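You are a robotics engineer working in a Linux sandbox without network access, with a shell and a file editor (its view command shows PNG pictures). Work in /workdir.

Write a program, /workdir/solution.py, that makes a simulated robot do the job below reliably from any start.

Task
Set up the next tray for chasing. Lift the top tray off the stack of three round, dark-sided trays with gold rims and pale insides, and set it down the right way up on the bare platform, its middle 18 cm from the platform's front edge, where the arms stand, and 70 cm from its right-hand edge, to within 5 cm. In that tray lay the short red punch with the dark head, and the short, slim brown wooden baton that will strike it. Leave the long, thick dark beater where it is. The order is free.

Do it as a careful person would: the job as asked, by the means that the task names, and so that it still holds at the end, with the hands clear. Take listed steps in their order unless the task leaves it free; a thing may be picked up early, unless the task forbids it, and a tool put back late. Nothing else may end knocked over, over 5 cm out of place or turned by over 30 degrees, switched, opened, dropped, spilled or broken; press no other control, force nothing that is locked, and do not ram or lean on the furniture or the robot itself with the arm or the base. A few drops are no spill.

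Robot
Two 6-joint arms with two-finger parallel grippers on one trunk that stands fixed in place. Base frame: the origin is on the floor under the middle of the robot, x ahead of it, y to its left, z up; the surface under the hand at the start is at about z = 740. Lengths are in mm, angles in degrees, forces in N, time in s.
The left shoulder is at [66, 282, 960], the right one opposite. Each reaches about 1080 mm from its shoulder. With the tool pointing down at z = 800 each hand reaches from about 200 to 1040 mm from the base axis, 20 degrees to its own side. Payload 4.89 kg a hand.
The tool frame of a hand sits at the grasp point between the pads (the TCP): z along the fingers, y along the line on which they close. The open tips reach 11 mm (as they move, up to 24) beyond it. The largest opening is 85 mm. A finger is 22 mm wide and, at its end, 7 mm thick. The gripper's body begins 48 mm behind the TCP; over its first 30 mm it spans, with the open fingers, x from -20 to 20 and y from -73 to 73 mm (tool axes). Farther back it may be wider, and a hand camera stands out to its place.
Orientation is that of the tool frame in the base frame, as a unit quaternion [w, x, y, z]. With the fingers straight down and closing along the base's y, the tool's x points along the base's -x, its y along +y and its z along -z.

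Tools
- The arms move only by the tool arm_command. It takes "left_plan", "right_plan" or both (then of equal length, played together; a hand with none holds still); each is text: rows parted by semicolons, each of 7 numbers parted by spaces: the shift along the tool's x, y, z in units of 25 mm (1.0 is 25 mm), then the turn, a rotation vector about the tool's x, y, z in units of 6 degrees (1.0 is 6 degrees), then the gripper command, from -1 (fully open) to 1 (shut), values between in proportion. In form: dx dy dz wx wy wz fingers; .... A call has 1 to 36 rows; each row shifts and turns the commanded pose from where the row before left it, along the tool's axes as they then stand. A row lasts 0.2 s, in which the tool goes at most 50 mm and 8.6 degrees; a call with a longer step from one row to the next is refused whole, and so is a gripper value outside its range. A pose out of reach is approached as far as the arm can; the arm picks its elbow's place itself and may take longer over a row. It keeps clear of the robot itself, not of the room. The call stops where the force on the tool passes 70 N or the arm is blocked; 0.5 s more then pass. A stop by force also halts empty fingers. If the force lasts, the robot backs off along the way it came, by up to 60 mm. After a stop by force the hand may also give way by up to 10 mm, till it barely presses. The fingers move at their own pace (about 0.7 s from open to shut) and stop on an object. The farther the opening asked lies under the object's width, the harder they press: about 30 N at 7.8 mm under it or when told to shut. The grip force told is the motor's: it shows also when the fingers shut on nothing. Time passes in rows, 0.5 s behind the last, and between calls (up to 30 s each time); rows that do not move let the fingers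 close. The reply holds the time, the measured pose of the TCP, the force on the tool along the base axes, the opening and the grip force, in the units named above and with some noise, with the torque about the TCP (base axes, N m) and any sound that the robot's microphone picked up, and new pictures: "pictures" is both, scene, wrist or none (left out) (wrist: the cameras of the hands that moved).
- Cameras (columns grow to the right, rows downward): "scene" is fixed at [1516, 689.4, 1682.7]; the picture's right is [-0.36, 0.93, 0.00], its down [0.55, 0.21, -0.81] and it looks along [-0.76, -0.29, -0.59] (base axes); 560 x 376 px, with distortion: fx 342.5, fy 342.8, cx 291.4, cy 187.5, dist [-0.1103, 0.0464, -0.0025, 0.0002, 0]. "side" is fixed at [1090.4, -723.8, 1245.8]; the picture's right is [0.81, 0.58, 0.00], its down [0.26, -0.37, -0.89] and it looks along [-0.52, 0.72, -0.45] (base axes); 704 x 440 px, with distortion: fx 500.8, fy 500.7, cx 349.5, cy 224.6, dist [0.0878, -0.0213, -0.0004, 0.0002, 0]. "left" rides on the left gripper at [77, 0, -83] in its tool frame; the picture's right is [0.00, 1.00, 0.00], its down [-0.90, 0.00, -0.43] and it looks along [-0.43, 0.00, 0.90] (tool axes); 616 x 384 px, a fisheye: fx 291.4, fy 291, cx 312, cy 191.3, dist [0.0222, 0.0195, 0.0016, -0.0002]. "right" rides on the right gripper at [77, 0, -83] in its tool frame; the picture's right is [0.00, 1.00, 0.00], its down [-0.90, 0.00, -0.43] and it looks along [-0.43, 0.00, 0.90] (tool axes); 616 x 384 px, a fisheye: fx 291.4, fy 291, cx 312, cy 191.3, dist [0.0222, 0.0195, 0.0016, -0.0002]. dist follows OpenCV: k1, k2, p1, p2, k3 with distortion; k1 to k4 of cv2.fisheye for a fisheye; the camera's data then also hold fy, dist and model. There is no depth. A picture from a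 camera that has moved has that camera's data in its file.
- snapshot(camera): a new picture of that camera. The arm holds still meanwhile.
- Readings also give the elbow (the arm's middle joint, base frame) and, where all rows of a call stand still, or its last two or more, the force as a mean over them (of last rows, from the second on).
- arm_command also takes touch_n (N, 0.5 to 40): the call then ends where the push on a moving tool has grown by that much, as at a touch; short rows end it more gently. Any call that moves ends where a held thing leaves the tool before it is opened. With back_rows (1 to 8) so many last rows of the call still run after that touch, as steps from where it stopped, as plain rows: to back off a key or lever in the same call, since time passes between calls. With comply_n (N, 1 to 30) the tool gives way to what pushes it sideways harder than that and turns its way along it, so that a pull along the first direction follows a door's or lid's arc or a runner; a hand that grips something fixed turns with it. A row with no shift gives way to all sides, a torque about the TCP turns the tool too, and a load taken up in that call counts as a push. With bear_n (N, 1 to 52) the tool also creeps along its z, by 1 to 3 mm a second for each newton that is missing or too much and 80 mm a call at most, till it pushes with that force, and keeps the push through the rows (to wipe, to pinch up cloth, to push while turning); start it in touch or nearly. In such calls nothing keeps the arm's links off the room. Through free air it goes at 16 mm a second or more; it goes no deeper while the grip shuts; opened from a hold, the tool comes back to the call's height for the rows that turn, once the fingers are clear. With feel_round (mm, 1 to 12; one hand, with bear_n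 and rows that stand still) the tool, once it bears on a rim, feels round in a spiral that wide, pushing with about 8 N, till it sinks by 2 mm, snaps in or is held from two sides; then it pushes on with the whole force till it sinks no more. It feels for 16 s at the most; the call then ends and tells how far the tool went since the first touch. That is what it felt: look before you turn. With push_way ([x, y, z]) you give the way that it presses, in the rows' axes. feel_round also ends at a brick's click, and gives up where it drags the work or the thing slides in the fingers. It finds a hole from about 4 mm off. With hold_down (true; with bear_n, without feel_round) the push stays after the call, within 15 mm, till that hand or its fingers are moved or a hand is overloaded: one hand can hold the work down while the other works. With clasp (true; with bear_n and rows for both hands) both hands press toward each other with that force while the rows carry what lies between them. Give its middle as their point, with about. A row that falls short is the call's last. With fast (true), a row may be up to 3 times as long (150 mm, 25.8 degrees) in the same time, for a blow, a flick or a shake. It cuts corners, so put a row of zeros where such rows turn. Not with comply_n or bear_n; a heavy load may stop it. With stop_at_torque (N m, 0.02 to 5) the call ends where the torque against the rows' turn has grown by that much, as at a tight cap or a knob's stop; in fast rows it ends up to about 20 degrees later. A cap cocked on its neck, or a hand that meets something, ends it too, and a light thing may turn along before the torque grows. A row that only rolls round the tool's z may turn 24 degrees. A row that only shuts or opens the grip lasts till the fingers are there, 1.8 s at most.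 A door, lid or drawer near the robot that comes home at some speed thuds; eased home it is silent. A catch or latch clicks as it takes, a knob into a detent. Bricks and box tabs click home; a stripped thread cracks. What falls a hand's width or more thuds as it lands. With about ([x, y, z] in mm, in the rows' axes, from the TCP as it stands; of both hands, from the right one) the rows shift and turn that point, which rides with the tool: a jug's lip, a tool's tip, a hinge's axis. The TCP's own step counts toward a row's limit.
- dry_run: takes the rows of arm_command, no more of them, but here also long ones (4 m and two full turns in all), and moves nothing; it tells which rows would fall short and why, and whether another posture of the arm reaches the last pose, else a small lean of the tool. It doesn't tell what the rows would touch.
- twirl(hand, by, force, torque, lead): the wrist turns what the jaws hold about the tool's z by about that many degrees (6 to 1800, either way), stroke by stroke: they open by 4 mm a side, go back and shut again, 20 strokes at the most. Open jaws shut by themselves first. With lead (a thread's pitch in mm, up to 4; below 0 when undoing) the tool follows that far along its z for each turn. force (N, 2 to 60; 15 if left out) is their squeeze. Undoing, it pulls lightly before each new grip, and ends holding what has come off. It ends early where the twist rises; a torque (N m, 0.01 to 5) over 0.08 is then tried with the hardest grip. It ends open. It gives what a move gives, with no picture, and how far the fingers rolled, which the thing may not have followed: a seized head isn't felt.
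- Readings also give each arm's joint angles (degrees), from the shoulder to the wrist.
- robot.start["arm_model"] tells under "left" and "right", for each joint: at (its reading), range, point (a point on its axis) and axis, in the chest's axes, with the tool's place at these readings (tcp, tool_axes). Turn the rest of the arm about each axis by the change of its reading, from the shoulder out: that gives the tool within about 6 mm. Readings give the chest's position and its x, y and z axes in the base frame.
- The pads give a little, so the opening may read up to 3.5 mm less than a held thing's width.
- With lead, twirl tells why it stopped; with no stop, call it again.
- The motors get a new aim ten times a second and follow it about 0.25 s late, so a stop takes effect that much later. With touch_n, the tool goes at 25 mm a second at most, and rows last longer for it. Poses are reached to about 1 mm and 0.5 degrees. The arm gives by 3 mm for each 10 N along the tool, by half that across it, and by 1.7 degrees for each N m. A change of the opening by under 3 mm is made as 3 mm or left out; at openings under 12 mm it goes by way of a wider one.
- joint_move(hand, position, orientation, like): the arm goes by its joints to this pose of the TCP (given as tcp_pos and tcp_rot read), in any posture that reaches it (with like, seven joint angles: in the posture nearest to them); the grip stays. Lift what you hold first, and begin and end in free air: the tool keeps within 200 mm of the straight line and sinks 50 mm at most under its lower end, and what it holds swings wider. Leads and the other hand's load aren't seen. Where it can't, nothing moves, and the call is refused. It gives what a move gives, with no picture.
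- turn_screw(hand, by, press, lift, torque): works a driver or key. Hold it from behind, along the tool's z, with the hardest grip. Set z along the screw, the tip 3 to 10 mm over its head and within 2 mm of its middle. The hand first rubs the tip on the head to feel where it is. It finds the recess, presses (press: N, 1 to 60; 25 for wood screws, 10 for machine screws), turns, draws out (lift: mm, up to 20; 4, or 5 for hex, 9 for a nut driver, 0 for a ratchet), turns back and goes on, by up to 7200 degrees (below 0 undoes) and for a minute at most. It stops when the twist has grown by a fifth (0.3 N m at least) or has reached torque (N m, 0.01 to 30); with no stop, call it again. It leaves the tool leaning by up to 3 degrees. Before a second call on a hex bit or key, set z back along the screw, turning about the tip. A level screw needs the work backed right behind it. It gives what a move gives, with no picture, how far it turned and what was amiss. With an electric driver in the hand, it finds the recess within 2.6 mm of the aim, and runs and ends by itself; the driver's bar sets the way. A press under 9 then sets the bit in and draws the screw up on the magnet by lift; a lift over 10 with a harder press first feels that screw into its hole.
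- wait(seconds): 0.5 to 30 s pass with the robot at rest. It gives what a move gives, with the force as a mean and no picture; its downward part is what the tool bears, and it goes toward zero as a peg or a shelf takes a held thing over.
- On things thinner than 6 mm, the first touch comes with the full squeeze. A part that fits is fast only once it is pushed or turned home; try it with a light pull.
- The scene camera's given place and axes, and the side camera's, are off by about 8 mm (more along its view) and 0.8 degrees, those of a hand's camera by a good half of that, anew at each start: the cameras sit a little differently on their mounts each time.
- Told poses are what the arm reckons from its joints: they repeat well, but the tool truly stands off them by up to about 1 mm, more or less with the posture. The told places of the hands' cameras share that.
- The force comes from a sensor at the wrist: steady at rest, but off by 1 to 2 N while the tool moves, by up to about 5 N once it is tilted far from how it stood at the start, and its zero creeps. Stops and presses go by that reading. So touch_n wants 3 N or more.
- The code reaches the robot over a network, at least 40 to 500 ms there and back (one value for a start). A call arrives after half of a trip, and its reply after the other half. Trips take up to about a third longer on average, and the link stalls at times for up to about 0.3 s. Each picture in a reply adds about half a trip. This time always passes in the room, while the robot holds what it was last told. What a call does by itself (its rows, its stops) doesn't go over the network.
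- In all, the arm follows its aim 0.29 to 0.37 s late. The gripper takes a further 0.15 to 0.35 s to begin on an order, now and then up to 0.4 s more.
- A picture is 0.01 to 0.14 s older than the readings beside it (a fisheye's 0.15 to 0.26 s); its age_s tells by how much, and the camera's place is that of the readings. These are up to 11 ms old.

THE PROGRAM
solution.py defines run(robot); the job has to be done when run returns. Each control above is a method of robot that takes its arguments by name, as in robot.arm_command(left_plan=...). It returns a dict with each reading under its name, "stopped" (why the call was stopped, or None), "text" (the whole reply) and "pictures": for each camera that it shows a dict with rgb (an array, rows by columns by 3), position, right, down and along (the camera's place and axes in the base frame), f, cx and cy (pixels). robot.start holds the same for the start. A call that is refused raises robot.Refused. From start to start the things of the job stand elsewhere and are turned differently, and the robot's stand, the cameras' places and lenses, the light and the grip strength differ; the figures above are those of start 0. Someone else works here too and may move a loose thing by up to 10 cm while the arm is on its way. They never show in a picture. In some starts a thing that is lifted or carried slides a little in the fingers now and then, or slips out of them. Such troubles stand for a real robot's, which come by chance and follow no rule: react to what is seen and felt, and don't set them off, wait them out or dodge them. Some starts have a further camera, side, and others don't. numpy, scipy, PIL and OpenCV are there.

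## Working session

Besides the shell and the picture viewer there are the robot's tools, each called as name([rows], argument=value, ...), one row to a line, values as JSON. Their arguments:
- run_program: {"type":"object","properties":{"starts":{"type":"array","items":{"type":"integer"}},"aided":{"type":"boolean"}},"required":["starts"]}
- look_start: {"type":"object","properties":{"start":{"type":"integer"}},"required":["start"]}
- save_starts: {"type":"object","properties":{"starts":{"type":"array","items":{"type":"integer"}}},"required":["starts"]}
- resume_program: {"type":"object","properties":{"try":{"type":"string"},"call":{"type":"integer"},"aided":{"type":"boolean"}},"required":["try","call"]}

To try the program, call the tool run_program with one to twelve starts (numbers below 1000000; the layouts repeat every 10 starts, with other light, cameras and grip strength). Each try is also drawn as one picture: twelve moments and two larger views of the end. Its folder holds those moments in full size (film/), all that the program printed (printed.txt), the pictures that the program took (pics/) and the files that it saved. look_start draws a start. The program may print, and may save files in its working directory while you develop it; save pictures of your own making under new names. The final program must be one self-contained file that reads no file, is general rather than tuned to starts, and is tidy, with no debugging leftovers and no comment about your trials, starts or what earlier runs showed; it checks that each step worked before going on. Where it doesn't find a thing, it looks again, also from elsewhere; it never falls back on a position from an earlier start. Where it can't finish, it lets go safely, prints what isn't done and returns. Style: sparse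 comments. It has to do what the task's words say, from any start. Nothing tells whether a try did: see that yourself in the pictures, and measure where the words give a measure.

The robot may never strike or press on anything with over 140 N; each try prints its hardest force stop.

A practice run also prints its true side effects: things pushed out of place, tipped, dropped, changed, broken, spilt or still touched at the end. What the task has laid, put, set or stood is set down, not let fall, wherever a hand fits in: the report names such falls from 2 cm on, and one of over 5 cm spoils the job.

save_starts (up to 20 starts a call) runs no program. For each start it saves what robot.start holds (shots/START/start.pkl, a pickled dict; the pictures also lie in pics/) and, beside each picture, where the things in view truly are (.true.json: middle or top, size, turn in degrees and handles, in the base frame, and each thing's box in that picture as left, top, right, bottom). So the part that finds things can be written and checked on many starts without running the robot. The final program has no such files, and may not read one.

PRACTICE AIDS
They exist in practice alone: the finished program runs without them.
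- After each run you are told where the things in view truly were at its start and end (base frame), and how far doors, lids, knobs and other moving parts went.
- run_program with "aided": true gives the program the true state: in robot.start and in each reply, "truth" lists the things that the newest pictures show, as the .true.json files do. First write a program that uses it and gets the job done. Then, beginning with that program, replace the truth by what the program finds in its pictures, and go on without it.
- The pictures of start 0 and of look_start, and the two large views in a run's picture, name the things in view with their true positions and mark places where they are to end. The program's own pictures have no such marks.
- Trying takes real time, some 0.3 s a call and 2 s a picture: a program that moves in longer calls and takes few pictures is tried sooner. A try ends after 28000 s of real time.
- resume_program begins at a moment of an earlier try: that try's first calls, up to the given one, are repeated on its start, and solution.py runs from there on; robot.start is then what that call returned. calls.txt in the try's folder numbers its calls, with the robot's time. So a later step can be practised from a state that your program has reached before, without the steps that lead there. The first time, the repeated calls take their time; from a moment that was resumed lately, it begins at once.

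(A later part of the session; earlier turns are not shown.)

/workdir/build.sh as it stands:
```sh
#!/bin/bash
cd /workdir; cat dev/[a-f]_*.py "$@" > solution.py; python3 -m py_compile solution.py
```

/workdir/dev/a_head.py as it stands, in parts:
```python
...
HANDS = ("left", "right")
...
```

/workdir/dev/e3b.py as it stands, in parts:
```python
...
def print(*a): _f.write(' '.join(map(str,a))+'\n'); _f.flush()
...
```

```bash
cd /workdir && for s in 10 15; do echo == $s; sed -n '/rimfit take_tray/,/tool baton approach/p' runs/010_start$s/out.txt | cut -c1-190 | head -32; done; for s in 12 13 14; do echo == $s;  grep -E "^tray|INJECT|SETBACK" runs/010_start$s/out.txt | head -6; done
```

```text
== 10
rimfit take_tray 0.58
   mv 47.5 True l [756.6 -54.9 835.9] F[-3.2 -1.1  1.1] w26.0 e1.0/0.1 r [ 832.7 -333.   835.4] F[-0.9 -1.4  0.9] w26.0 e1.6/0.1 
  grip 0 l [756.2 -55.2 835.2] F[-5.  -1.9  1. ] w3.3 g20.2 r [ 832.9 -332.9  835.1] F[ 0.4 -0.2  1.2] w3.3 g19.8
   mv 51.7 True l [756.5 -55.5 883.4] F[-5.1 -1.1 -1.5] w3.3 e1.5/0.8 r [ 833.5 -333.   883.4] F[ 0.4 -0.6 -2.6] w3.3 e1.9/0.6 
   mv 56.6 True l [503.5 207.2 883.1] F[-5.2 -2.3 -1.2] w3.3 e2.9/0.8 r [579.2 -70.9 884.2] F[ 1.   0.8 -1.9] w3.3 e1.1/0.8 
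   mv 58.4 True l [503.4 206.9 831.8] F[-6.2 -1.  -0.8] w3.3 e3.1/0.8 r [578.8 -71.3 832.6] F[ 2.4 -1.2 -0.4] w3.3 e1.8/0.7 
   mv 61.1 False l [504.5 207.1 810.3] F[-3.3 -1.6  2.4] w4.4 e11.1/1.3 r [578.6 -71.3 809.2] F[-1.2 -0.6  1.3] w3.3 e9.8/1.0 TOUCH
   mv 64.8 True l [503.9 207.2 883.5] F[-3.1 -1.3 -1.7] w4.0 e0.9/0.6 r [578.1 -71.1 882.7] F[-1.2  0.  -0.9] w3.3 e0.7/0.2 
   mv 70.0 True l [756.1 -55.7 883.4] F[-4.5  1.6 -1.4] w4.0 e2.0/0.3 r [ 833.  -333.3  882.6] F[-0.6 -1.9 -1. ] w2.9 e1.2/0.2 
   mv 71.2 True l [756.5 -55.5 865.9] F[-4.3 -0.6 -1.2] w4.0 e1.4/0.3 r [ 832.4 -333.4  864.7] F[-0.2 -1.  -0.1] w2.9 e0.6/0.1 
   mv 74.1 True l [756.8 -55.2 835. ] F[-5.8  2.7  0. ] w3.5 e1.3/0.3 r [ 833.5 -332.9  834.8] F[ 0.4 -3.1  3.7] w3.3 e2.4/0.9 
  grip 26.0 l [756.5 -55.4 835.2] F[-3.1 -1.3  1.3] w26.0 g0.1 r [ 833.6 -333.   834.7] F[-1.9 -0.9  1.1] w26.0 g0.1
   mv 79.2 True l [750.6 -31.6 911.4] F[-2.4 -0.6  0.5] w26.0 e1.0/0.3 r [ 838.8 -356.8  909.3] F[-1.9 -0.8  0.4] w26.0 e1.6/0.3 
SETBACK something is in the tray's way
   mv 82.9 True l [ 513.2  399.7 1172.2] F[1.2 0.6 0. ] w26.0 e0.6/0.4 
   mv 86.2 False r [ 829.8 -226.9  983.3] F[-0.9 -0.7  1. ] w85.1 e37.6/8.3 
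  look 11 ('right',)
tray [ 790.2 -194.6  825.6] 0.89
tool baton inspect False
tool punch inspect False
  reach True {'left': array([ 15.,   0., -34.]), 'right': array([15.,  0., 34.])}
   mv 92.5 True l [746.5 -33.9 869.3] F[-2.7 -1.1  1.5] w26.0 e1.1/0.3 r [ 833.9 -356.3  868.6] F[-0.8 -1.1  1. ] w25.5 e0.5/0.1 
  look 12 ('left', 'right')
rimfit take_tray 0.57
   mv 96.2 True l [752.5 -55.  835.8] F[-3.1 -0.6  1.2] w26.0 e0.5/0.3 r [ 827.3 -334.7  835.5] F[-1.6 -0.2  2. ] w25.5 e0.5/0.1 
  grip 0 l [752.1 -55.1 835.7] F[-5.   0.   1.2] w3.3 g19.4 r [ 827.4 -334.8  835.2] F[-1.1 -1.   1.4] w2.9 g19.6
   mv 100.4 True l [751.7 -55.4 884.2] F[-4.3 -0.6 -1. ] w2.9 e1.4/0.3 r [ 828.2 -334.7  883.7] F[ 0.  -1.3 -1.4] w3.3 e0.5/0.2 
   mv 106.2 True l [409.6 208.5 883.6] F[-5.  -1.  -0.9] w3.3 e1.1/0.4 r [484.7 -71.2 884.3] F[ 0.6 -0.9 -1.4] w3.3 e0.9/0.3 
   mv 107.9 True l [409.5 208.6 832.2] F[-5.2 -0.4 -1.2] w3.3 e1.3/0.6 r [484.2 -71.3 831.5] F[ 0.6  0.4 -0.9] w3.3 e1.1/0.3 
   mv 111.0 False l [409.3 208.5 801.4] F[-4.6 -0.9  1.2] w2.9 e2.3/0.3 r [484.7 -71.3 801.6] F[ 0.3 -0.5 -0.9] w3.3 e2.2/0.2 TOUCH
  grip 26.0 l [410.  208.5 801.6] F[-3.1 -0.7  1.5] w26.0 g0.0 r [484.  -71.4 801.7] F[-1.7 -1.2  1.8] w26.0 g0.1
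   mv 115.3 True l [403.2 233.2 878.9] F[-2.4 -1.   0.8] w26.0 e0.6/0.2 r [490.6 -95.2 878.8] F[-2.  -1.   0.7] w26.0 e0.7/0.4 
== 15
rimfit take_tray 0.57
   mv 49.7 True l [708.2 -55.7 835.3] F[1.2 0.  1.2] w25.6 e1.0/0.4 r [ 784.2 -335.6  834.7] F[0.8 1.3 1.7] w26.0 e0.7/0.2 
  grip 0 l [706.9 -56.1 834.9] F[-2.8  0.3  1.2] w3.2 g31.8 r [ 785.  -335.7  835.3] F[3.9 1.  2. ] w3.2 g31.5
   mv 54.0 True l [707.3 -56.2 883. ] F[-2.4  0.3 -0.9] w3.2 e2.1/1.5 r [ 785.  -335.9  882.3] F[ 5.   0.8 -1. ] w3.2 e1.4/1.4 
   mv 59.7 True l [426.3 271.3 883. ] F[-2.8 -0.3 -0.5] w3.2 e1.7/1.3 r [503.3  -8.6 883.2] F[ 5.8  0.7 -0.6] w3.2 e1.7/1.5 
   mv 61.5 True l [425.7 271.  830.4] F[-2.2 -0.2 -0.3] w3.2 e2.2/1.2 r [503.8  -8.8 830.8] F[ 4.4  1.2 -0.9] w3.2 e2.2/1.3 
   mv 64.1 False l [426.6 271.6 809.3] F[-2.7  1.3  1.9] w4.0 e10.6/1.9 r [502.8  -8.4 810.7] F[1.6 0.5 2.8] w2.9 e12.0/0.6 TOUCH
   mv 67.4 True l [427.  271.6 882.6] F[-1.7  2.2 -1.3] w4.0 e0.4/1.5 r [503.4  -8.  883.6] F[ 3.3 -1.  -0.7] w2.9 e0.8/0.5 
   mv 73.0 True l [708.1 -56.1 881.5] F[-0.3  1.9 -0.8] w3.2 e1.5/1.1 r [ 784.  -335.6  884.8] F[ 2.4 -0.4 -0.3] w2.9 e1.1/0.6 
   mv 74.1 True l [708.5 -55.4 863.9] F[ 0.9  2.6 -1. ] w3.2 e0.7/0.8 r [ 783.3 -335.   866.1] F[ 1.6 -1.8 -0.4] w2.9 e1.4/0.7 
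   mv 77.1 True l [708.7 -55.5 834.3] F[1.7 3.  4.8] w2.9 e1.7/0.7 r [ 783.9 -335.4  836.1] F[ 2.7 -1.7  2.5] w2.9 e2.2/0.5 
  grip 26.0 l [708.7 -55.5 834.2] F[ 1.8 -0.4  1.2] w26.0 g0.2 r [ 783.9 -335.2  835.3] F[0.5 1.4 1.8] w26.0 g0.1
   mv 82.0 True l [701.7 -32.1 909.2] F[ 1.1 -0.2  0.8] w26.0 e1.4/0.1 r [ 790.5 -359.2  912.5] F[0.1 1.3 0.9] w26.0 e1.4/0.1 
SETBACK something is in the tray's way
   mv 85.5 True l [ 513.8  398.8 1170.8] F[-0.2 -0.1  0.6] w26.0 e1.4/0.1 
   mv 89.5 True r [ 779.3 -194.9 1002.6] F[-0.7  0.1  0.5] w85.1 e1.6/0.2 
  look 11 ('right',)
tray [ 741.8 -196.8  824.9] 0.90
tool baton inspect False
tool punch inspect False
  reach True {'left': array([ 15.,   0., -34.]), 'right': array([15.,  0., 34.])}
   mv 96.5 True l [698.  -35.9 867.4] F[ 1.4 -0.3  1.1] w26.0 e1.3/0.1 r [ 783.8 -358.   869.6] F[0.6 1.1 1.6] w26.0 e1.9/0.4 
  look 12 ('left', 'right')
rimfit take_tray 0.59
   mv 100.4 True l [704.1 -57.8 834.7] F[1.6 0.  1.1] w26.0 e1.2/0.1 r [ 777.9 -335.9  836.6] F[0.1 0.9 2.1] w26.0 e2.3/0.3 
  grip 0 l [704.  -57.1 833.9] F[0.7 2.5 1.3] w2.9 g31.6 r [ 778.7 -337.   836.1] F[ 1.6 -1.7  1.8] w2.9 g31.3
   mv 104.7 True l [703.8 -57.2 881.4] F[ 0.4  3.  -1.2] w2.9 e1.8/0.3 r [ 778.5 -336.8  883.9] F[ 1.9 -2.3 -1.1] w2.9 e1.2/0.3 
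   mv 110.4 True l [361.3 207.3 881.9] F[-1.3  4.6 -0.7] w2.9 e1.5/0.4 r [435.6 -72.7 884.9] F[ 3.2 -3.9  2. ] w2.9 e2.3/0.4 
   mv 112.2 True l [361.  207.2 829.8] F[-0.9  3.9 -0.7] w2.9 e1.5/0.3 r [435.4 -72.5 832.1] F[ 2.6 -3.2  1.7] w2.9 e2.2/0.4 
   mv 115.3 False l [361.5 207.9 800.1] F[-3.   6.   7.5] w2.9 e1.5/0.4 r [435.9 -72.2 801.9] F[ 1.4 -2.1  1.8] w2.9 e3.4/0.4 TOUCH
  grip 26.0 l [362.4 206.5 799.9] F[1.6 0.  1.2] w26.0 g0.1 r [435.9 -71.9 802.1] F[0.4 0.8 1.4] w26.0 g0.0
   mv 119.4 True l [355.4 230.5 877.9] F[ 1.7 -0.1  0.7] w26.0 e1.8/0.2 r [441.7 -96.3 878.9] F[0.6 1.2 1.3] w26.0 e0.8/0.3 
== 12
tray [ 846.2 -244.   825.4] 0.89
INJECT tray_off (-70, -70)
tray [429.9 -52.2 790.6] 0.81
SETBACK the tray is no longer where it was seen
tray [497.  -26.  790.6] 0.91
tray [496.5  19.9 791. ] 0.90
== 13
tray [ 795.5 -344.9  824.9] 0.90
INJECT tray_off (0, -95)
tray [ 449.9 -179.8  791. ] 0.87
SETBACK the tray is no longer where it was seen
tray [ 419.5 -253.9  791. ] 0.82
tray [449.3 -82.4 790.7] 0.91
== 14
tray [ 744.6 -245.4  826.7] 0.90
INJECT tray_off (-90, 0)
tray [307.2  15.9 792.2] 0.71
SETBACK the tray is no longer where it was seen
tray [356.9  99.6 792.1] 0.90
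tray [395.5  16.5 791.7] 0.90
```

```bash
cd /workdir && cat > dev/h_scen.py <<'EOF'
SCEN = {0: dict(drop_baton_lift=0.6, drop_punch_lift=0.6), 1: dict(drop_baton_across=0.4, drop_punch_across=0.3),
        2: dict(drop_baton_across=0.45, drop_punch_across=0.9), 3: dict(drop_baton_across=0.9, drop_punch_across=0.55),
        4: dict(drop_tray_lift=(0.6, HANDS)), 5: dict(drop_tray_lift=(0.9, ['left'])), 6: dict(drop_tray_across=(0.85, HANDS)), 7: dict(drop_tray_across=(0.8, ['right'])),
        8: dict(drop_tray_across=(0.15, HANDS)), 9: dict(drop_tray_across=(0.45, HANDS))}
EOF
./build.sh dev/z_debug.py dev/h_faults.py dev/h_scen.py
```

```text
(no output)
```

run_program(starts=[10,11,12,13,14,15,16,17,18,19], aided=true)

```text
start 10: the program ran to its end; ended at 208 s after 95 calls; force stops 0; side effects: none; picture: runs/011_start10/film.png
truly, at the start (base frame, mm): black footed tray middle [796.0, -195.0, 799.0], turned 0.0 degrees; platform front strip top [403.0, 535.0, 740.0], turned -90.0 degrees; short red punch middle [766.0, 78.0, 744.0], turned 66.0 degrees; short wooden baton middle [341.0, 359.0, 751.0], turned -18.0 degrees; tarnished brass plate middle [425.0, -380.0, 751.0], turned -90.0 degrees; black footed tray middle [797.0, -192.0, 782.0], turned -45.0 degrees; black footed tray middle [798.0, -190.0, 765.0], turned -90.0 degrees
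truly, at the end (base frame, mm): black footed tray middle [446.0, 68.0, 765.0], turned 1.0 degrees; platform front strip top [403.0, 535.0, 740.0], turned -90.0 degrees; short red punch middle [445.0, 132.0, 761.0], turned 89.0 degrees; short wooden baton middle [444.0, 67.0, 768.0], turned 1.0 degrees; tarnished brass plate middle [425.0, -380.0, 751.0], turned -90.0 degrees
scenario {'drop_baton_lift': 0.6, 'drop_punch_lift': 0.6}
Setback: the baton slipped
Setback: the punch slipped
Done: the tray is at its place, with the punch and the baton in it.

start 11: the program ran to its end; ended at 227 s after 98 calls; force stops 0; side effects: none; picture: runs/011_start11/film.png
truly, at the start (base frame, mm): black footed tray middle [796.0, -245.0, 799.0], turned 0.0 degrees; platform front strip top [403.0, 485.0, 740.0], turned -90.0 degrees; short red punch middle [766.0, 28.0, 744.0], turned 66.0 degrees; short wooden baton middle [333.0, 463.0, 751.0], turned 121.0 degrees; black footed tray middle [797.0, -242.0, 782.0], turned -45.0 degrees; black footed tray middle [798.0, -240.0, 765.0], turned -90.0 degrees; tarnished brass plate middle [425.0, -430.0, 751.0], turned -90.0 degrees
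truly, at the end (base frame, mm): black footed tray middle [451.0, 18.0, 765.0], turned 2.0 degrees; platform front strip top [403.0, 485.0, 740.0], turned -90.0 degrees; short red punch middle [394.0, -12.0, 761.0], turned 31.0 degrees; short wooden baton middle [452.0, 19.0, 768.0], turned 121.0 degrees; tarnished brass plate middle [425.0, -430.0, 751.0], turned -90.0 degrees
scenario {'drop_baton_across': 0.4, 'drop_punch_across': 0.3}
Setback: the baton slipped
Setback: the punch slipped
Done: the tray is at its place, with the punch and the baton in it.

start 12: the program ran to its end; ended at 158 s after 69 calls; force stops 0; side effects: baton was dropped, not set down; short wooden baton was let fall 8 cm into its place; picture: runs/011_start12/film.png
truly, at the start (base frame, mm): black footed tray middle [846.0, -245.0, 799.0], turned 0.0 degrees; platform front strip top [453.0, 485.0, 740.0], turned -90.0 degrees; short red punch middle [816.0, 28.0, 744.0], turned 66.0 degrees; short wooden baton middle [401.0, 281.0, 751.0], turned 48.0 degrees; oilstone middle [750.0, -540.0, 757.0], turned 0.0 degrees; black footed tray middle [847.0, -242.0, 782.0], turned -45.0 degrees; tarnished brass plate middle [475.0, -430.0, 751.0], turned -90.0 degrees; black footed tray middle [848.0, -240.0, 765.0], turned -90.0 degrees; punch tin middle [930.0, -570.0, 775.0], turned -90.0 degrees
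truly, at the end (base frame, mm): black footed tray middle [497.0, 18.0, 765.0], turned 1.0 degrees; platform front strip top [453.0, 485.0, 740.0], turned -90.0 degrees; short red punch middle [816.0, 28.0, 744.0], turned 66.0 degrees; short wooden baton middle [414.0, 170.0, 753.0], turned 24.0 degrees; tarnished brass plate middle [475.0, -430.0, 751.0], turned -90.0 degrees
scenario {'drop_baton_across': 0.45, 'drop_punch_across': 0.9}
Setback: the baton slipped
Setback: the baton is out of reach
Setback: the baton is out of reach
Setback: the baton is out of reach
Setback: the baton is out of reach
Setback: the baton is out of reach
Setback: the baton is out of reach
Setback: the baton is out of reach
Setback: the baton is out of reach
Setback: the baton is out of reach
Setback: the baton is out of reach
Setback: the baton is out of reach
Setback: the baton is out of reach
Setback: the baton is out of reach
Setback: the baton is out of reach
Not done: the baton is not in the tray; the punch is not in the tray

start 13: the program ran to its end; ended at 208 s after 96 calls; force stops 0; side effects: none; picture: runs/011_start13/film.png
truly, at the start (base frame, mm): black footed tray middle [796.0, -345.0, 799.0], turned 0.0 degrees; platform front strip top [403.0, 385.0, 740.0], turned -90.0 degrees; short red punch middle [766.0, -72.0, 744.0], turned 66.0 degrees; short wooden baton middle [314.0, 334.0, 751.0], turned -78.0 degrees; dark wooden beater middle [776.0, 61.0, 766.0], turned 35.0 degrees; tarnished brass plate middle [425.0, -530.0, 751.0], turned -90.0 degrees
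truly, at the end (base frame, mm): black footed tray middle [444.0, -82.0, 765.0], turned 2.0 degrees; platform front strip top [403.0, 385.0, 740.0], turned -90.0 degrees; short red punch middle [376.0, -100.0, 761.0], turned 12.0 degrees; short wooden baton middle [442.0, -72.0, 768.0], turned -81.0 degrees
scenario {'drop_baton_across': 0.9, 'drop_punch_across': 0.55}
Setback: the baton slipped
Setback: the punch slipped
Done: the tray is at its place, with the punch and the baton in it.

start 14: the program ran to its end; ended at 182 s after 80 calls; force stops 0; side effects: none; picture: runs/011_start14/film.png
truly, at the start (base frame, mm): black footed tray middle [746.0, -244.0, 799.0], turned 0.0 degrees; platform front strip top [353.0, 485.0, 740.0], turned -90.0 degrees; short red punch middle [716.0, 28.0, 744.0], turned 66.0 degrees; short wooden baton middle [290.0, 319.0, 751.0], turned -95.0 degrees; black footed tray middle [747.0, -242.0, 782.0], turned -45.0 degrees; oilstone middle [650.0, -540.0, 757.0], turned 0.0 degrees; black footed tray middle [748.0, -240.0, 765.0], turned -90.0 degrees; punch tin middle [830.0, -570.0, 775.0], turned -90.0 degrees; tarnished brass plate middle [375.0, -430.0, 751.0], turned -90.0 degrees; brown felt block middle [940.0, -480.0, 760.0], turned -5.0 degrees; dark wooden beater middle [726.0, 161.0, 766.0], turned 35.0 degrees
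truly, at the end (base frame, mm): black footed tray middle [401.0, 18.0, 765.0], turned 3.0 degrees; platform front strip top [353.0, 485.0, 740.0], turned -90.0 degrees; short red punch middle [330.0, 18.0, 761.0], turned -1.0 degrees; short wooden baton middle [401.0, 19.0, 768.0], turned -96.0 degrees; tarnished brass plate middle [375.0, -430.0, 751.0], turned -90.0 degrees
scenario {'drop_tray_lift': (0.6, ('left', 'right'))}
Setback: the tray slipped
Done: the tray is at its place, with the punch and the baton in it.

start 15: the program ran to its end; ended at 185 s after 77 calls; force stops 0; side effects: none; picture: runs/011_start15/film.png
truly, at the start (base frame, mm): black footed tray middle [746.0, -194.0, 799.0], turned 0.0 degrees; platform front strip top [353.0, 535.0, 740.0], turned -90.0 degrees; short red punch middle [716.0, 78.0, 744.0], turned 66.0 degrees; short wooden baton middle [388.0, 338.0, 751.0], turned 134.0 degrees; dark wooden beater middle [726.0, 211.0, 766.0], turned 35.0 degrees; black footed tray middle [747.0, -192.0, 782.0], turned -45.0 degrees; tarnished brass plate middle [375.0, -380.0, 751.0], turned -90.0 degrees; black footed tray middle [748.0, -190.0, 765.0], turned -90.0 degrees; red graver middle [893.0, 488.0, 915.0], turned 53.0 degrees; oilstone middle [650.0, -490.0, 757.0], turned 0.0 degrees
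truly, at the end (base frame, mm): black footed tray middle [396.0, 67.0, 765.0], turned 3.0 degrees; platform front strip top [353.0, 535.0, 740.0], turned -90.0 degrees; short red punch middle [442.0, 113.0, 761.0], turned 44.0 degrees; short wooden baton middle [395.0, 68.0, 768.0], turned 134.0 degrees; tarnished brass plate middle [375.0, -380.0, 751.0], turned -90.0 degrees; oilstone middle [650.0, -490.0, 757.0], turned 0.0 degrees
scenario {'drop_tray_lift': (0.9, ['left'])}
Setback: the tray slipped
Done: the tray is at its place, with the punch and the baton in it.

start 16: the program ran to its end; ended at 179 s after 75 calls; force stops 0; side effects: none; picture: runs/011_start16/film.png
truly, at the start (base frame, mm): black footed tray middle [746.0, -244.0, 799.0], turned 0.0 degrees; platform front strip top [353.0, 485.0, 740.0], turned -90.0 degrees; short red punch middle [716.0, 28.0, 744.0], turned 66.0 degrees; short wooden baton middle [409.0, 317.0, 751.0], turned -100.0 degrees; black footed tray middle [747.0, -242.0, 782.0], turned -45.0 degrees; black footed tray middle [748.0, -240.0, 765.0], turned -90.0 degrees; dark wooden beater middle [726.0, 161.0, 766.0], turned 35.0 degrees; tarnished brass plate middle [375.0, -430.0, 751.0], turned -90.0 degrees
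truly, at the end (base frame, mm): black footed tray middle [399.0, 20.0, 765.0], turned 0.0 degrees; platform front strip top [353.0, 485.0, 740.0], turned -90.0 degrees; short red punch middle [331.0, 21.0, 761.0], turned 0.0 degrees; short wooden baton middle [400.0, 19.0, 768.0], turned -100.0 degrees; tarnished brass plate middle [375.0, -430.0, 751.0], turned -90.0 degrees
scenario {'drop_tray_across': (0.85, ('left', 'right'))}
Setback: the tray slipped
Done: the tray is at its place, with the punch and the baton in it.

start 17: the program ran to its end; ended at 208 s after 78 calls; force stops 0; side effects: none; picture: runs/011_start17/film.png
truly, at the start (base frame, mm): black footed tray middle [846.0, -245.0, 799.0], turned 0.0 degrees; platform front strip top [453.0, 485.0, 740.0], turned -90.0 degrees; short red punch middle [816.0, 28.0, 744.0], turned 66.0 degrees; short wooden baton middle [471.0, 381.0, 751.0], turned 129.0 degrees; tarnished brass plate middle [475.0, -430.0, 751.0], turned -90.0 degrees; black footed tray middle [847.0, -242.0, 782.0], turned -45.0 degrees; black footed tray middle [848.0, -240.0, 765.0], turned -90.0 degrees; oilstone middle [750.0, -540.0, 757.0], turned 0.0 degrees
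truly, at the end (base frame, mm): black footed tray middle [497.0, 19.0, 765.0], turned 3.0 degrees; platform front strip top [453.0, 485.0, 740.0], turned -90.0 degrees; short red punch middle [547.0, 69.0, 761.0], turned 44.0 degrees; short wooden baton middle [498.0, 18.0, 768.0], turned 129.0 degrees; tarnished brass plate middle [475.0, -430.0, 751.0], turned -90.0 degrees
scenario {'drop_tray_across': (0.8, ['right'])}
Setback: the tray slipped
Done: the tray is at its place, with the punch and the baton in it.

start 18: the program ran to its end; ended at 307 s after 131 calls; force stops 0; side effects: none; picture: runs/011_start18/film.png
truly, at the start (base frame, mm): black footed tray middle [746.0, -194.0, 799.0], turned 0.0 degrees; platform front strip top [353.0, 535.0, 740.0], turned -90.0 degrees; short red punch middle [716.0, 78.0, 744.0], turned 66.0 degrees; short wooden baton middle [408.0, 361.0, 751.0], turned 92.0 degrees; black footed tray middle [747.0, -192.0, 782.0], turned -45.0 degrees; black footed tray middle [748.0, -190.0, 765.0], turned -90.0 degrees; dark wooden beater middle [726.0, 211.0, 766.0], turned 35.0 degrees; red graver middle [893.0, 488.0, 915.0], turned 53.0 degrees; tarnished brass plate middle [375.0, -380.0, 751.0], turned -90.0 degrees; oilstone middle [650.0, -490.0, 757.0], turned 0.0 degrees
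truly, at the end (base frame, mm): black footed tray middle [705.0, -165.0, 819.0], turned 2.0 degrees; platform front strip top [353.0, 535.0, 740.0], turned -90.0 degrees; short red punch middle [716.0, 78.0, 744.0], turned 66.0 degrees; short wooden baton middle [408.0, 361.0, 751.0], turned 92.0 degrees; oilstone middle [650.0, -490.0, 757.0], turned 0.0 degrees; tarnished brass plate middle [375.0, -380.0, 751.0], turned -90.0 degrees
scenario {'drop_tray_across': (0.15, ('left', 'right'))}
Setback: the tray slipped
Setback: the tray is no longer where it was seen
Setback: the tray is no longer where it was seen
Setback: the tray is no longer where it was seen
Setback: the tray is no longer where it was seen
Setback: the tray is no longer where it was seen
Setback: the tray is no longer where it was seen
Setback: the tray is no longer where it was seen
Setback: the tray is no longer where it was seen
Setback: the tray is no longer where it was seen
Setback: the tray is no longer where it was seen
Setback: the tray is no longer where it was seen
Setback: the tray is no longer where it was seen
Setback: the tray is no longer where it was seen
Setback: the tray is no longer where it was seen
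Setback: the tray is no longer where it was seen
Not done: the tray is not at its place; the baton is not in the tray; the punch is not in the tray

start 19: the program ran to its end; ended at 663 s after 301 calls; force stops 0; side effects: black footed tray was let fall 3 cm into its place; picture: runs/011_start19/film.png
truly, at the start (base frame, mm): black footed tray middle [746.0, -244.0, 799.0], turned 0.0 degrees; platform front strip top [353.0, 485.0, 740.0], turned -90.0 degrees; short red punch middle [716.0, 28.0, 744.0], turned 66.0 degrees; short wooden baton middle [325.0, 469.0, 751.0], turned 51.0 degrees; black footed tray middle [747.0, -242.0, 782.0], turned -45.0 degrees; black footed tray middle [748.0, -240.0, 765.0], turned -90.0 degrees; oilstone middle [650.0, -540.0, 757.0], turned 0.0 degrees; dark wooden beater middle [726.0, 161.0, 766.0], turned 35.0 degrees; punch tin middle [830.0, -570.0, 775.0], turned -90.0 degrees; red graver middle [893.0, 438.0, 915.0], turned 53.0 degrees; brown felt block middle [940.0, -480.0, 760.0], turned -5.0 degrees
truly, at the end (base frame, mm): black footed tray middle [584.0, -127.0, 802.0], turned 5.0 degrees; platform front strip top [353.0, 485.0, 740.0], turned -90.0 degrees; short red punch middle [716.0, 28.0, 744.0], turned 66.0 degrees; short wooden baton middle [325.0, 469.0, 751.0], turned 51.0 degrees; tarnished brass plate middle [375.0, -430.0, 751.0], turned -90.0 degrees
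truly, parts that move: phone clamp jaw slides from 0 (shut) to 18 (open) mm: -0.1 at the start, -0.1 to -0.1 on the way, -0.1 at the end
scenario {'drop_tray_across': (0.45, ('left', 'right'))}
Setback: the tray slipped
Setback: the tray was not found
Setback: the tray was not found
Setback: the tray was not found
Setback: the tray was not found
Setback: the tray was not found
Setback: the tray was not found
Setback: the tray was not found
Setback: the tray is no longer where it was seen
Setback: the tray was not found
Setback: the tray was not found
Setback: the tray was not found
Setback: the tray was not found
Setback: the tray is no longer where it was seen
Setback: the tray is no longer where it was seen
Setback: the tray was not found
Not done: the tray is not at its place; the baton is not in the tray; the punch is not in the tray
```

```bash
cd /workdir; for s in 12 18 19; do ls runs/011_start$s/film | tail -3; done; python3 - <<'EOF'
import cv2,numpy as np
ims=[cv2.imread(f'runs/011_start{s}/film.png')[600:] for s in (12,18,19)]
cv2.imwrite('v/m.png',np.vstack(ims))
EOF
grep -h SOUND runs/011_*/out.txt | sort | uniq -c | cut -c1-200; grep -E "^tray|rimfit|INJ" runs/011_start18/out.txt | head -8;  grep -E "^tray|rimfit|INJ" runs/011_start19/out.txt | head -12
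```

```text
09_130s.png
10_147s.png
11_158s.png
09_224s.png
10_266s.png
11_307s.png
09_438s.png
10_541s.png
11_663s.png
      2 SOUND heard: thud
tray [ 746.6 -194.1  825.8] 0.88
rimfit take_tray 0.56
INJECT drop_tray_across (0.15, ('left', 'right'))
tray [ 694.  -164.7  831.2] 0.56
rimfit take_tray 0.04
tray None False
tray [ 690.6 -158.1  822.8] 0.58
rimfit take_tray 0.06
tray [ 745.2 -244.3  825.6] 0.89
rimfit take_tray 0.57
INJECT drop_tray_across (0.45, ('left', 'right'))
tray None False
tray [ 595.2 -145.1  808.3] 0.55
tray [ 746.5 -241.9  808.6] 0.73
tray [ 746.6 -242.1  808.5] 0.73
tray [ 746.7 -242.1  808.5] 0.74
tray [ 746.7 -241.9  808.4] 0.73
tray [ 746.8 -242.   808.4] 0.73
tray [ 746.6 -242.3  808.6] 0.73
tray [ 746.7 -242.2  808.3] 0.74
```

View /workdir/v/m.png

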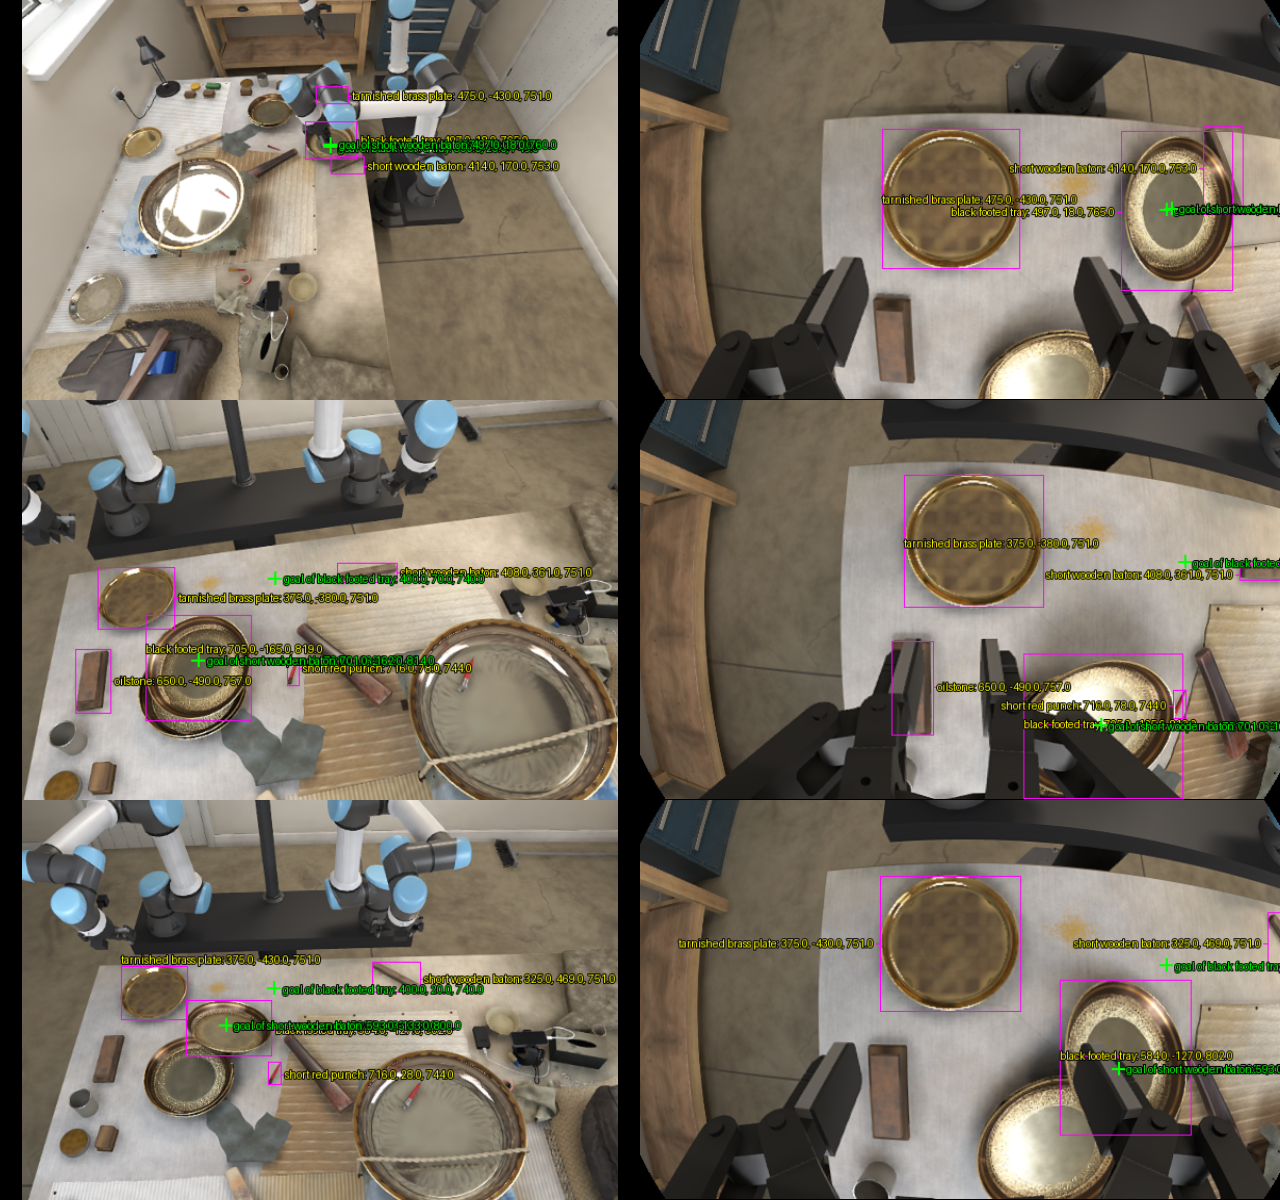

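```bash
cd /workdir && cat > t_slide.py <<'EOF'
import glob,re,sys,numpy as np
np.set_printoptions(precision=1,suppress=True)
num=lambda s:np.array([float(x) for x in s.split()])
for d in sorted(sum((glob.glob(f'runs/{p}_*') for p in sys.argv[1:]),[])):
    L=open(d+'/out.txt').read().split('\n')
    trays=[num(re.search(r'\[(.*?)\]',l)[1]) for l in L if l.startswith('tray [')]
    g=[l for l in L if l.startswith('  grip')]
    P=lambda l:np.mean([num(x) for x in re.findall(r'[lr] \[(.*?)\]',l)],0)
    slide=trays[1]-trays[0]-(P(g[1])-P(g[0]))
    i0,i1=L.index(g[0]),L.index(g[1])
    w=[re.findall(r' w([\d.]+)',l) for l in L[i0:i1]]
    e=re.findall(r' e([\d.]+)',L[i1-1])
    out=[]
    for k,name in enumerate(('baton','punch')):
        a=[l for l in L if l.startswith(f'tool {name} approach')][0]; b=[l for l in L if l.startswith(f'tool {name} inspect [')][0]
        pa,pb=[num(re.search(r'\[(.*?)\]',l)[1]) for l in (a,b)]
        out.append('%.1f>%.1f'%(np.linalg.norm(pa-P(g[2+2*k])[:2]),np.linalg.norm(pb-P(g[3+2*k])[:2]))+' z%.1f'%P(g[3+2*k])[2])
    print(d[-2:],slide,'w',np.array(w,float).min(0),np.array(w,float).max(0),'e',e,out)
EOF
python3 t_slide.py 007 008 009
```

```text
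t2 [ 0.2  0.8 -1.2] w [3.3 3.3] [3.7 3.7] e ['4.0', '3.1'] ['1.6>2.3 z781.7', '1.3>3.8 z781.9']
20 [-0.7 -0.5 -0.3] w [3.6 3.2] [3.6 3.6] e ['3.1', '3.0'] ['2.4>2.2 z781.6', '2.0>0.4 z781.4']
21 [ 2.6 -0.7  0.1] w [3.2 3.6] [3.2 3.6] e ['3.5', '3.0'] ['6.4>6.7 z783.7', '2.4>4.3 z783.0']
23 [ 2.5  0.7 -0.4] w [3.2 3.5] [3.5 3.5] e ['3.3', '1.6'] ['4.7>6.7 z783.9', '3.0>1.0 z782.2']
24 [-2.9 -0.4  0.2] w [3.1 3.1] [3.1 3.5] e ['1.5', '2.5'] ['5.2>5.8 z788.0', '0.9>1.0 z781.7']
29 [-0.7  0.1 -0.1] w [3.2 3.6] [3.6 3.6] e ['3.1', '1.9'] ['6.1>6.0 z783.8', '1.7>2.7 z782.7']
30 [-3.2 -2.6 -1.3] w [3.2 3.2] [3.2 3.2] e ['3.5', '3.4'] ['1.6>3.2 z782.1', '0.2>1.5 z782.3']
31 [-0.5 -0.4 -0.2] w [3.7 3.7] [3.7 3.7] e ['1.8', '3.1'] ['1.9>2.1 z782.2', '2.0>4.4 z782.1']
32 [-1.8 -0.1 -0.2] w [3.7 3.7] [4. 4.] e ['2.8', '2.6'] ['1.3>1.4 z781.6', '1.1>2.1 z781.3']
33 [ 0.2 -0.4  0.4] w [3.6 3.6] [3.6 3.6] e ['1.9', '2.2'] ['4.2>4.9 z783.8', '0.8>1.2 z781.3']
34 [ 1.  -1.4 -0.5] w [3.2 3.2] [3.6 3.6] e ['3.0', '1.6'] ['6.2>1.7 z789.6', '0.8>3.3 z782.3']
35 [-4.  -3.5 -1.2] w [3. 3.] [3.4 3.4] e ['3.4', '3.2'] ['1.1>0.8 z780.8', '1.4>2.9 z781.7']
36 [ 0.1  0.1 -0.1] w [3.1 3.1] [3.5 3.5] e ['2.5', '3.5'] ['1.5>1.5 z782.1', '1.1>2.8 z782.5']
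37 [ 0.8 -0.8 -0.4] w [3.2 3.2] [3.2 3.2] e ['2.7', '1.3'] ['0.9>0.7 z782.3', '1.7>2.0 z782.2']
38 [-0.7 -0.9  0. ] w [3.2 3.2] [3.7 3.7] e ['1.5', '1.5'] ['2.2>11.4 z781.6', '1.2>1.8 z782.2']
39 [ 2.4  0.4 -0.7] w [3.5 3.5] [3.5 3.5] e ['2.1', '2.4'] ['6.3>5.9 z784.4', '0.6>4.0 z782.4']
40 [ 1.8 -0.1 -1.4] w [3.2 3.6] [3.6 3.6] e ['3.2', '4.0'] ['2.1>4.2 z781.9', '0.6>2.4 z782.4']
41 [ 0.8  0.1 -1.4] w [3.1 3.6] [3.6 3.6] e ['2.8', '4.4'] ['2.3>3.5 z781.9', '1.1>2.6 z781.9']
42 [-1.6 -1.5 -3. ] w [2.9 2.9] [3.2 3.2] e ['4.6', '3.6'] ['1.6>0.8 z781.8', '0.8>1.5 z782.6']
43 [-3.9  0.5  2.1] w [3.5 3.5] [3.5 3.5] e ['3.0', '2.6'] ['6.3>7.3 z784.4', '1.0>2.5 z782.9']
44 [-0.4 -0.6 -0.6] w [3.2 3.2] [3.5 3.5] e ['2.7', '2.1'] ['6.7>0.4 z788.6', '1.9>4.3 z782.6']
45 [ 0.5 -0.1 -0.2] w [3.4 3.4] [3.4 3.4] e ['1.2', '2.1'] ['1.0>2.0 z782.0', '0.3>2.1 z781.3']
46 [-5.8 -0.8  0.7] w [3.2 2.8] [3.2 3.2] e ['2.0', '1.7'] ['0.6>2.5 z782.0', '2.1>6.1 z783.0']
47 [ 3.7  1.1 -0.8] w [2.7 2.7] [3.2 3.5] e ['3.0', '2.8'] ['0.9>5.1 z784.6', '1.4>1.2 z781.2']
48 [ 6.1 -1.  -0.4] w [3.6 3.6] [3.6 4. ] e ['3.4', '3.1'] ['1.2>2.3 z781.3', '1.3>3.8 z783.0']
49 [ 4.9  1.9 -0.2] w [3.3 3.3] [3.5 4. ] e ['3.0', '3.3'] ['4.3>3.7 z787.5', '2.0>2.6 z782.2']
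50 [-3.1 -0.1 -1.1] w [3.3 3.3] [3.5 3.5] e ['2.6', '3.1'] ['0.4>0.7 z781.5', '1.7>0.3 z782.3']
51 [-2.5  1.9 -1.5] w [2.9 2.9] [3.2 3.2] e ['2.8', '4.8'] ['0.9>2.7 z781.8', '0.1>4.0 z781.7']
```

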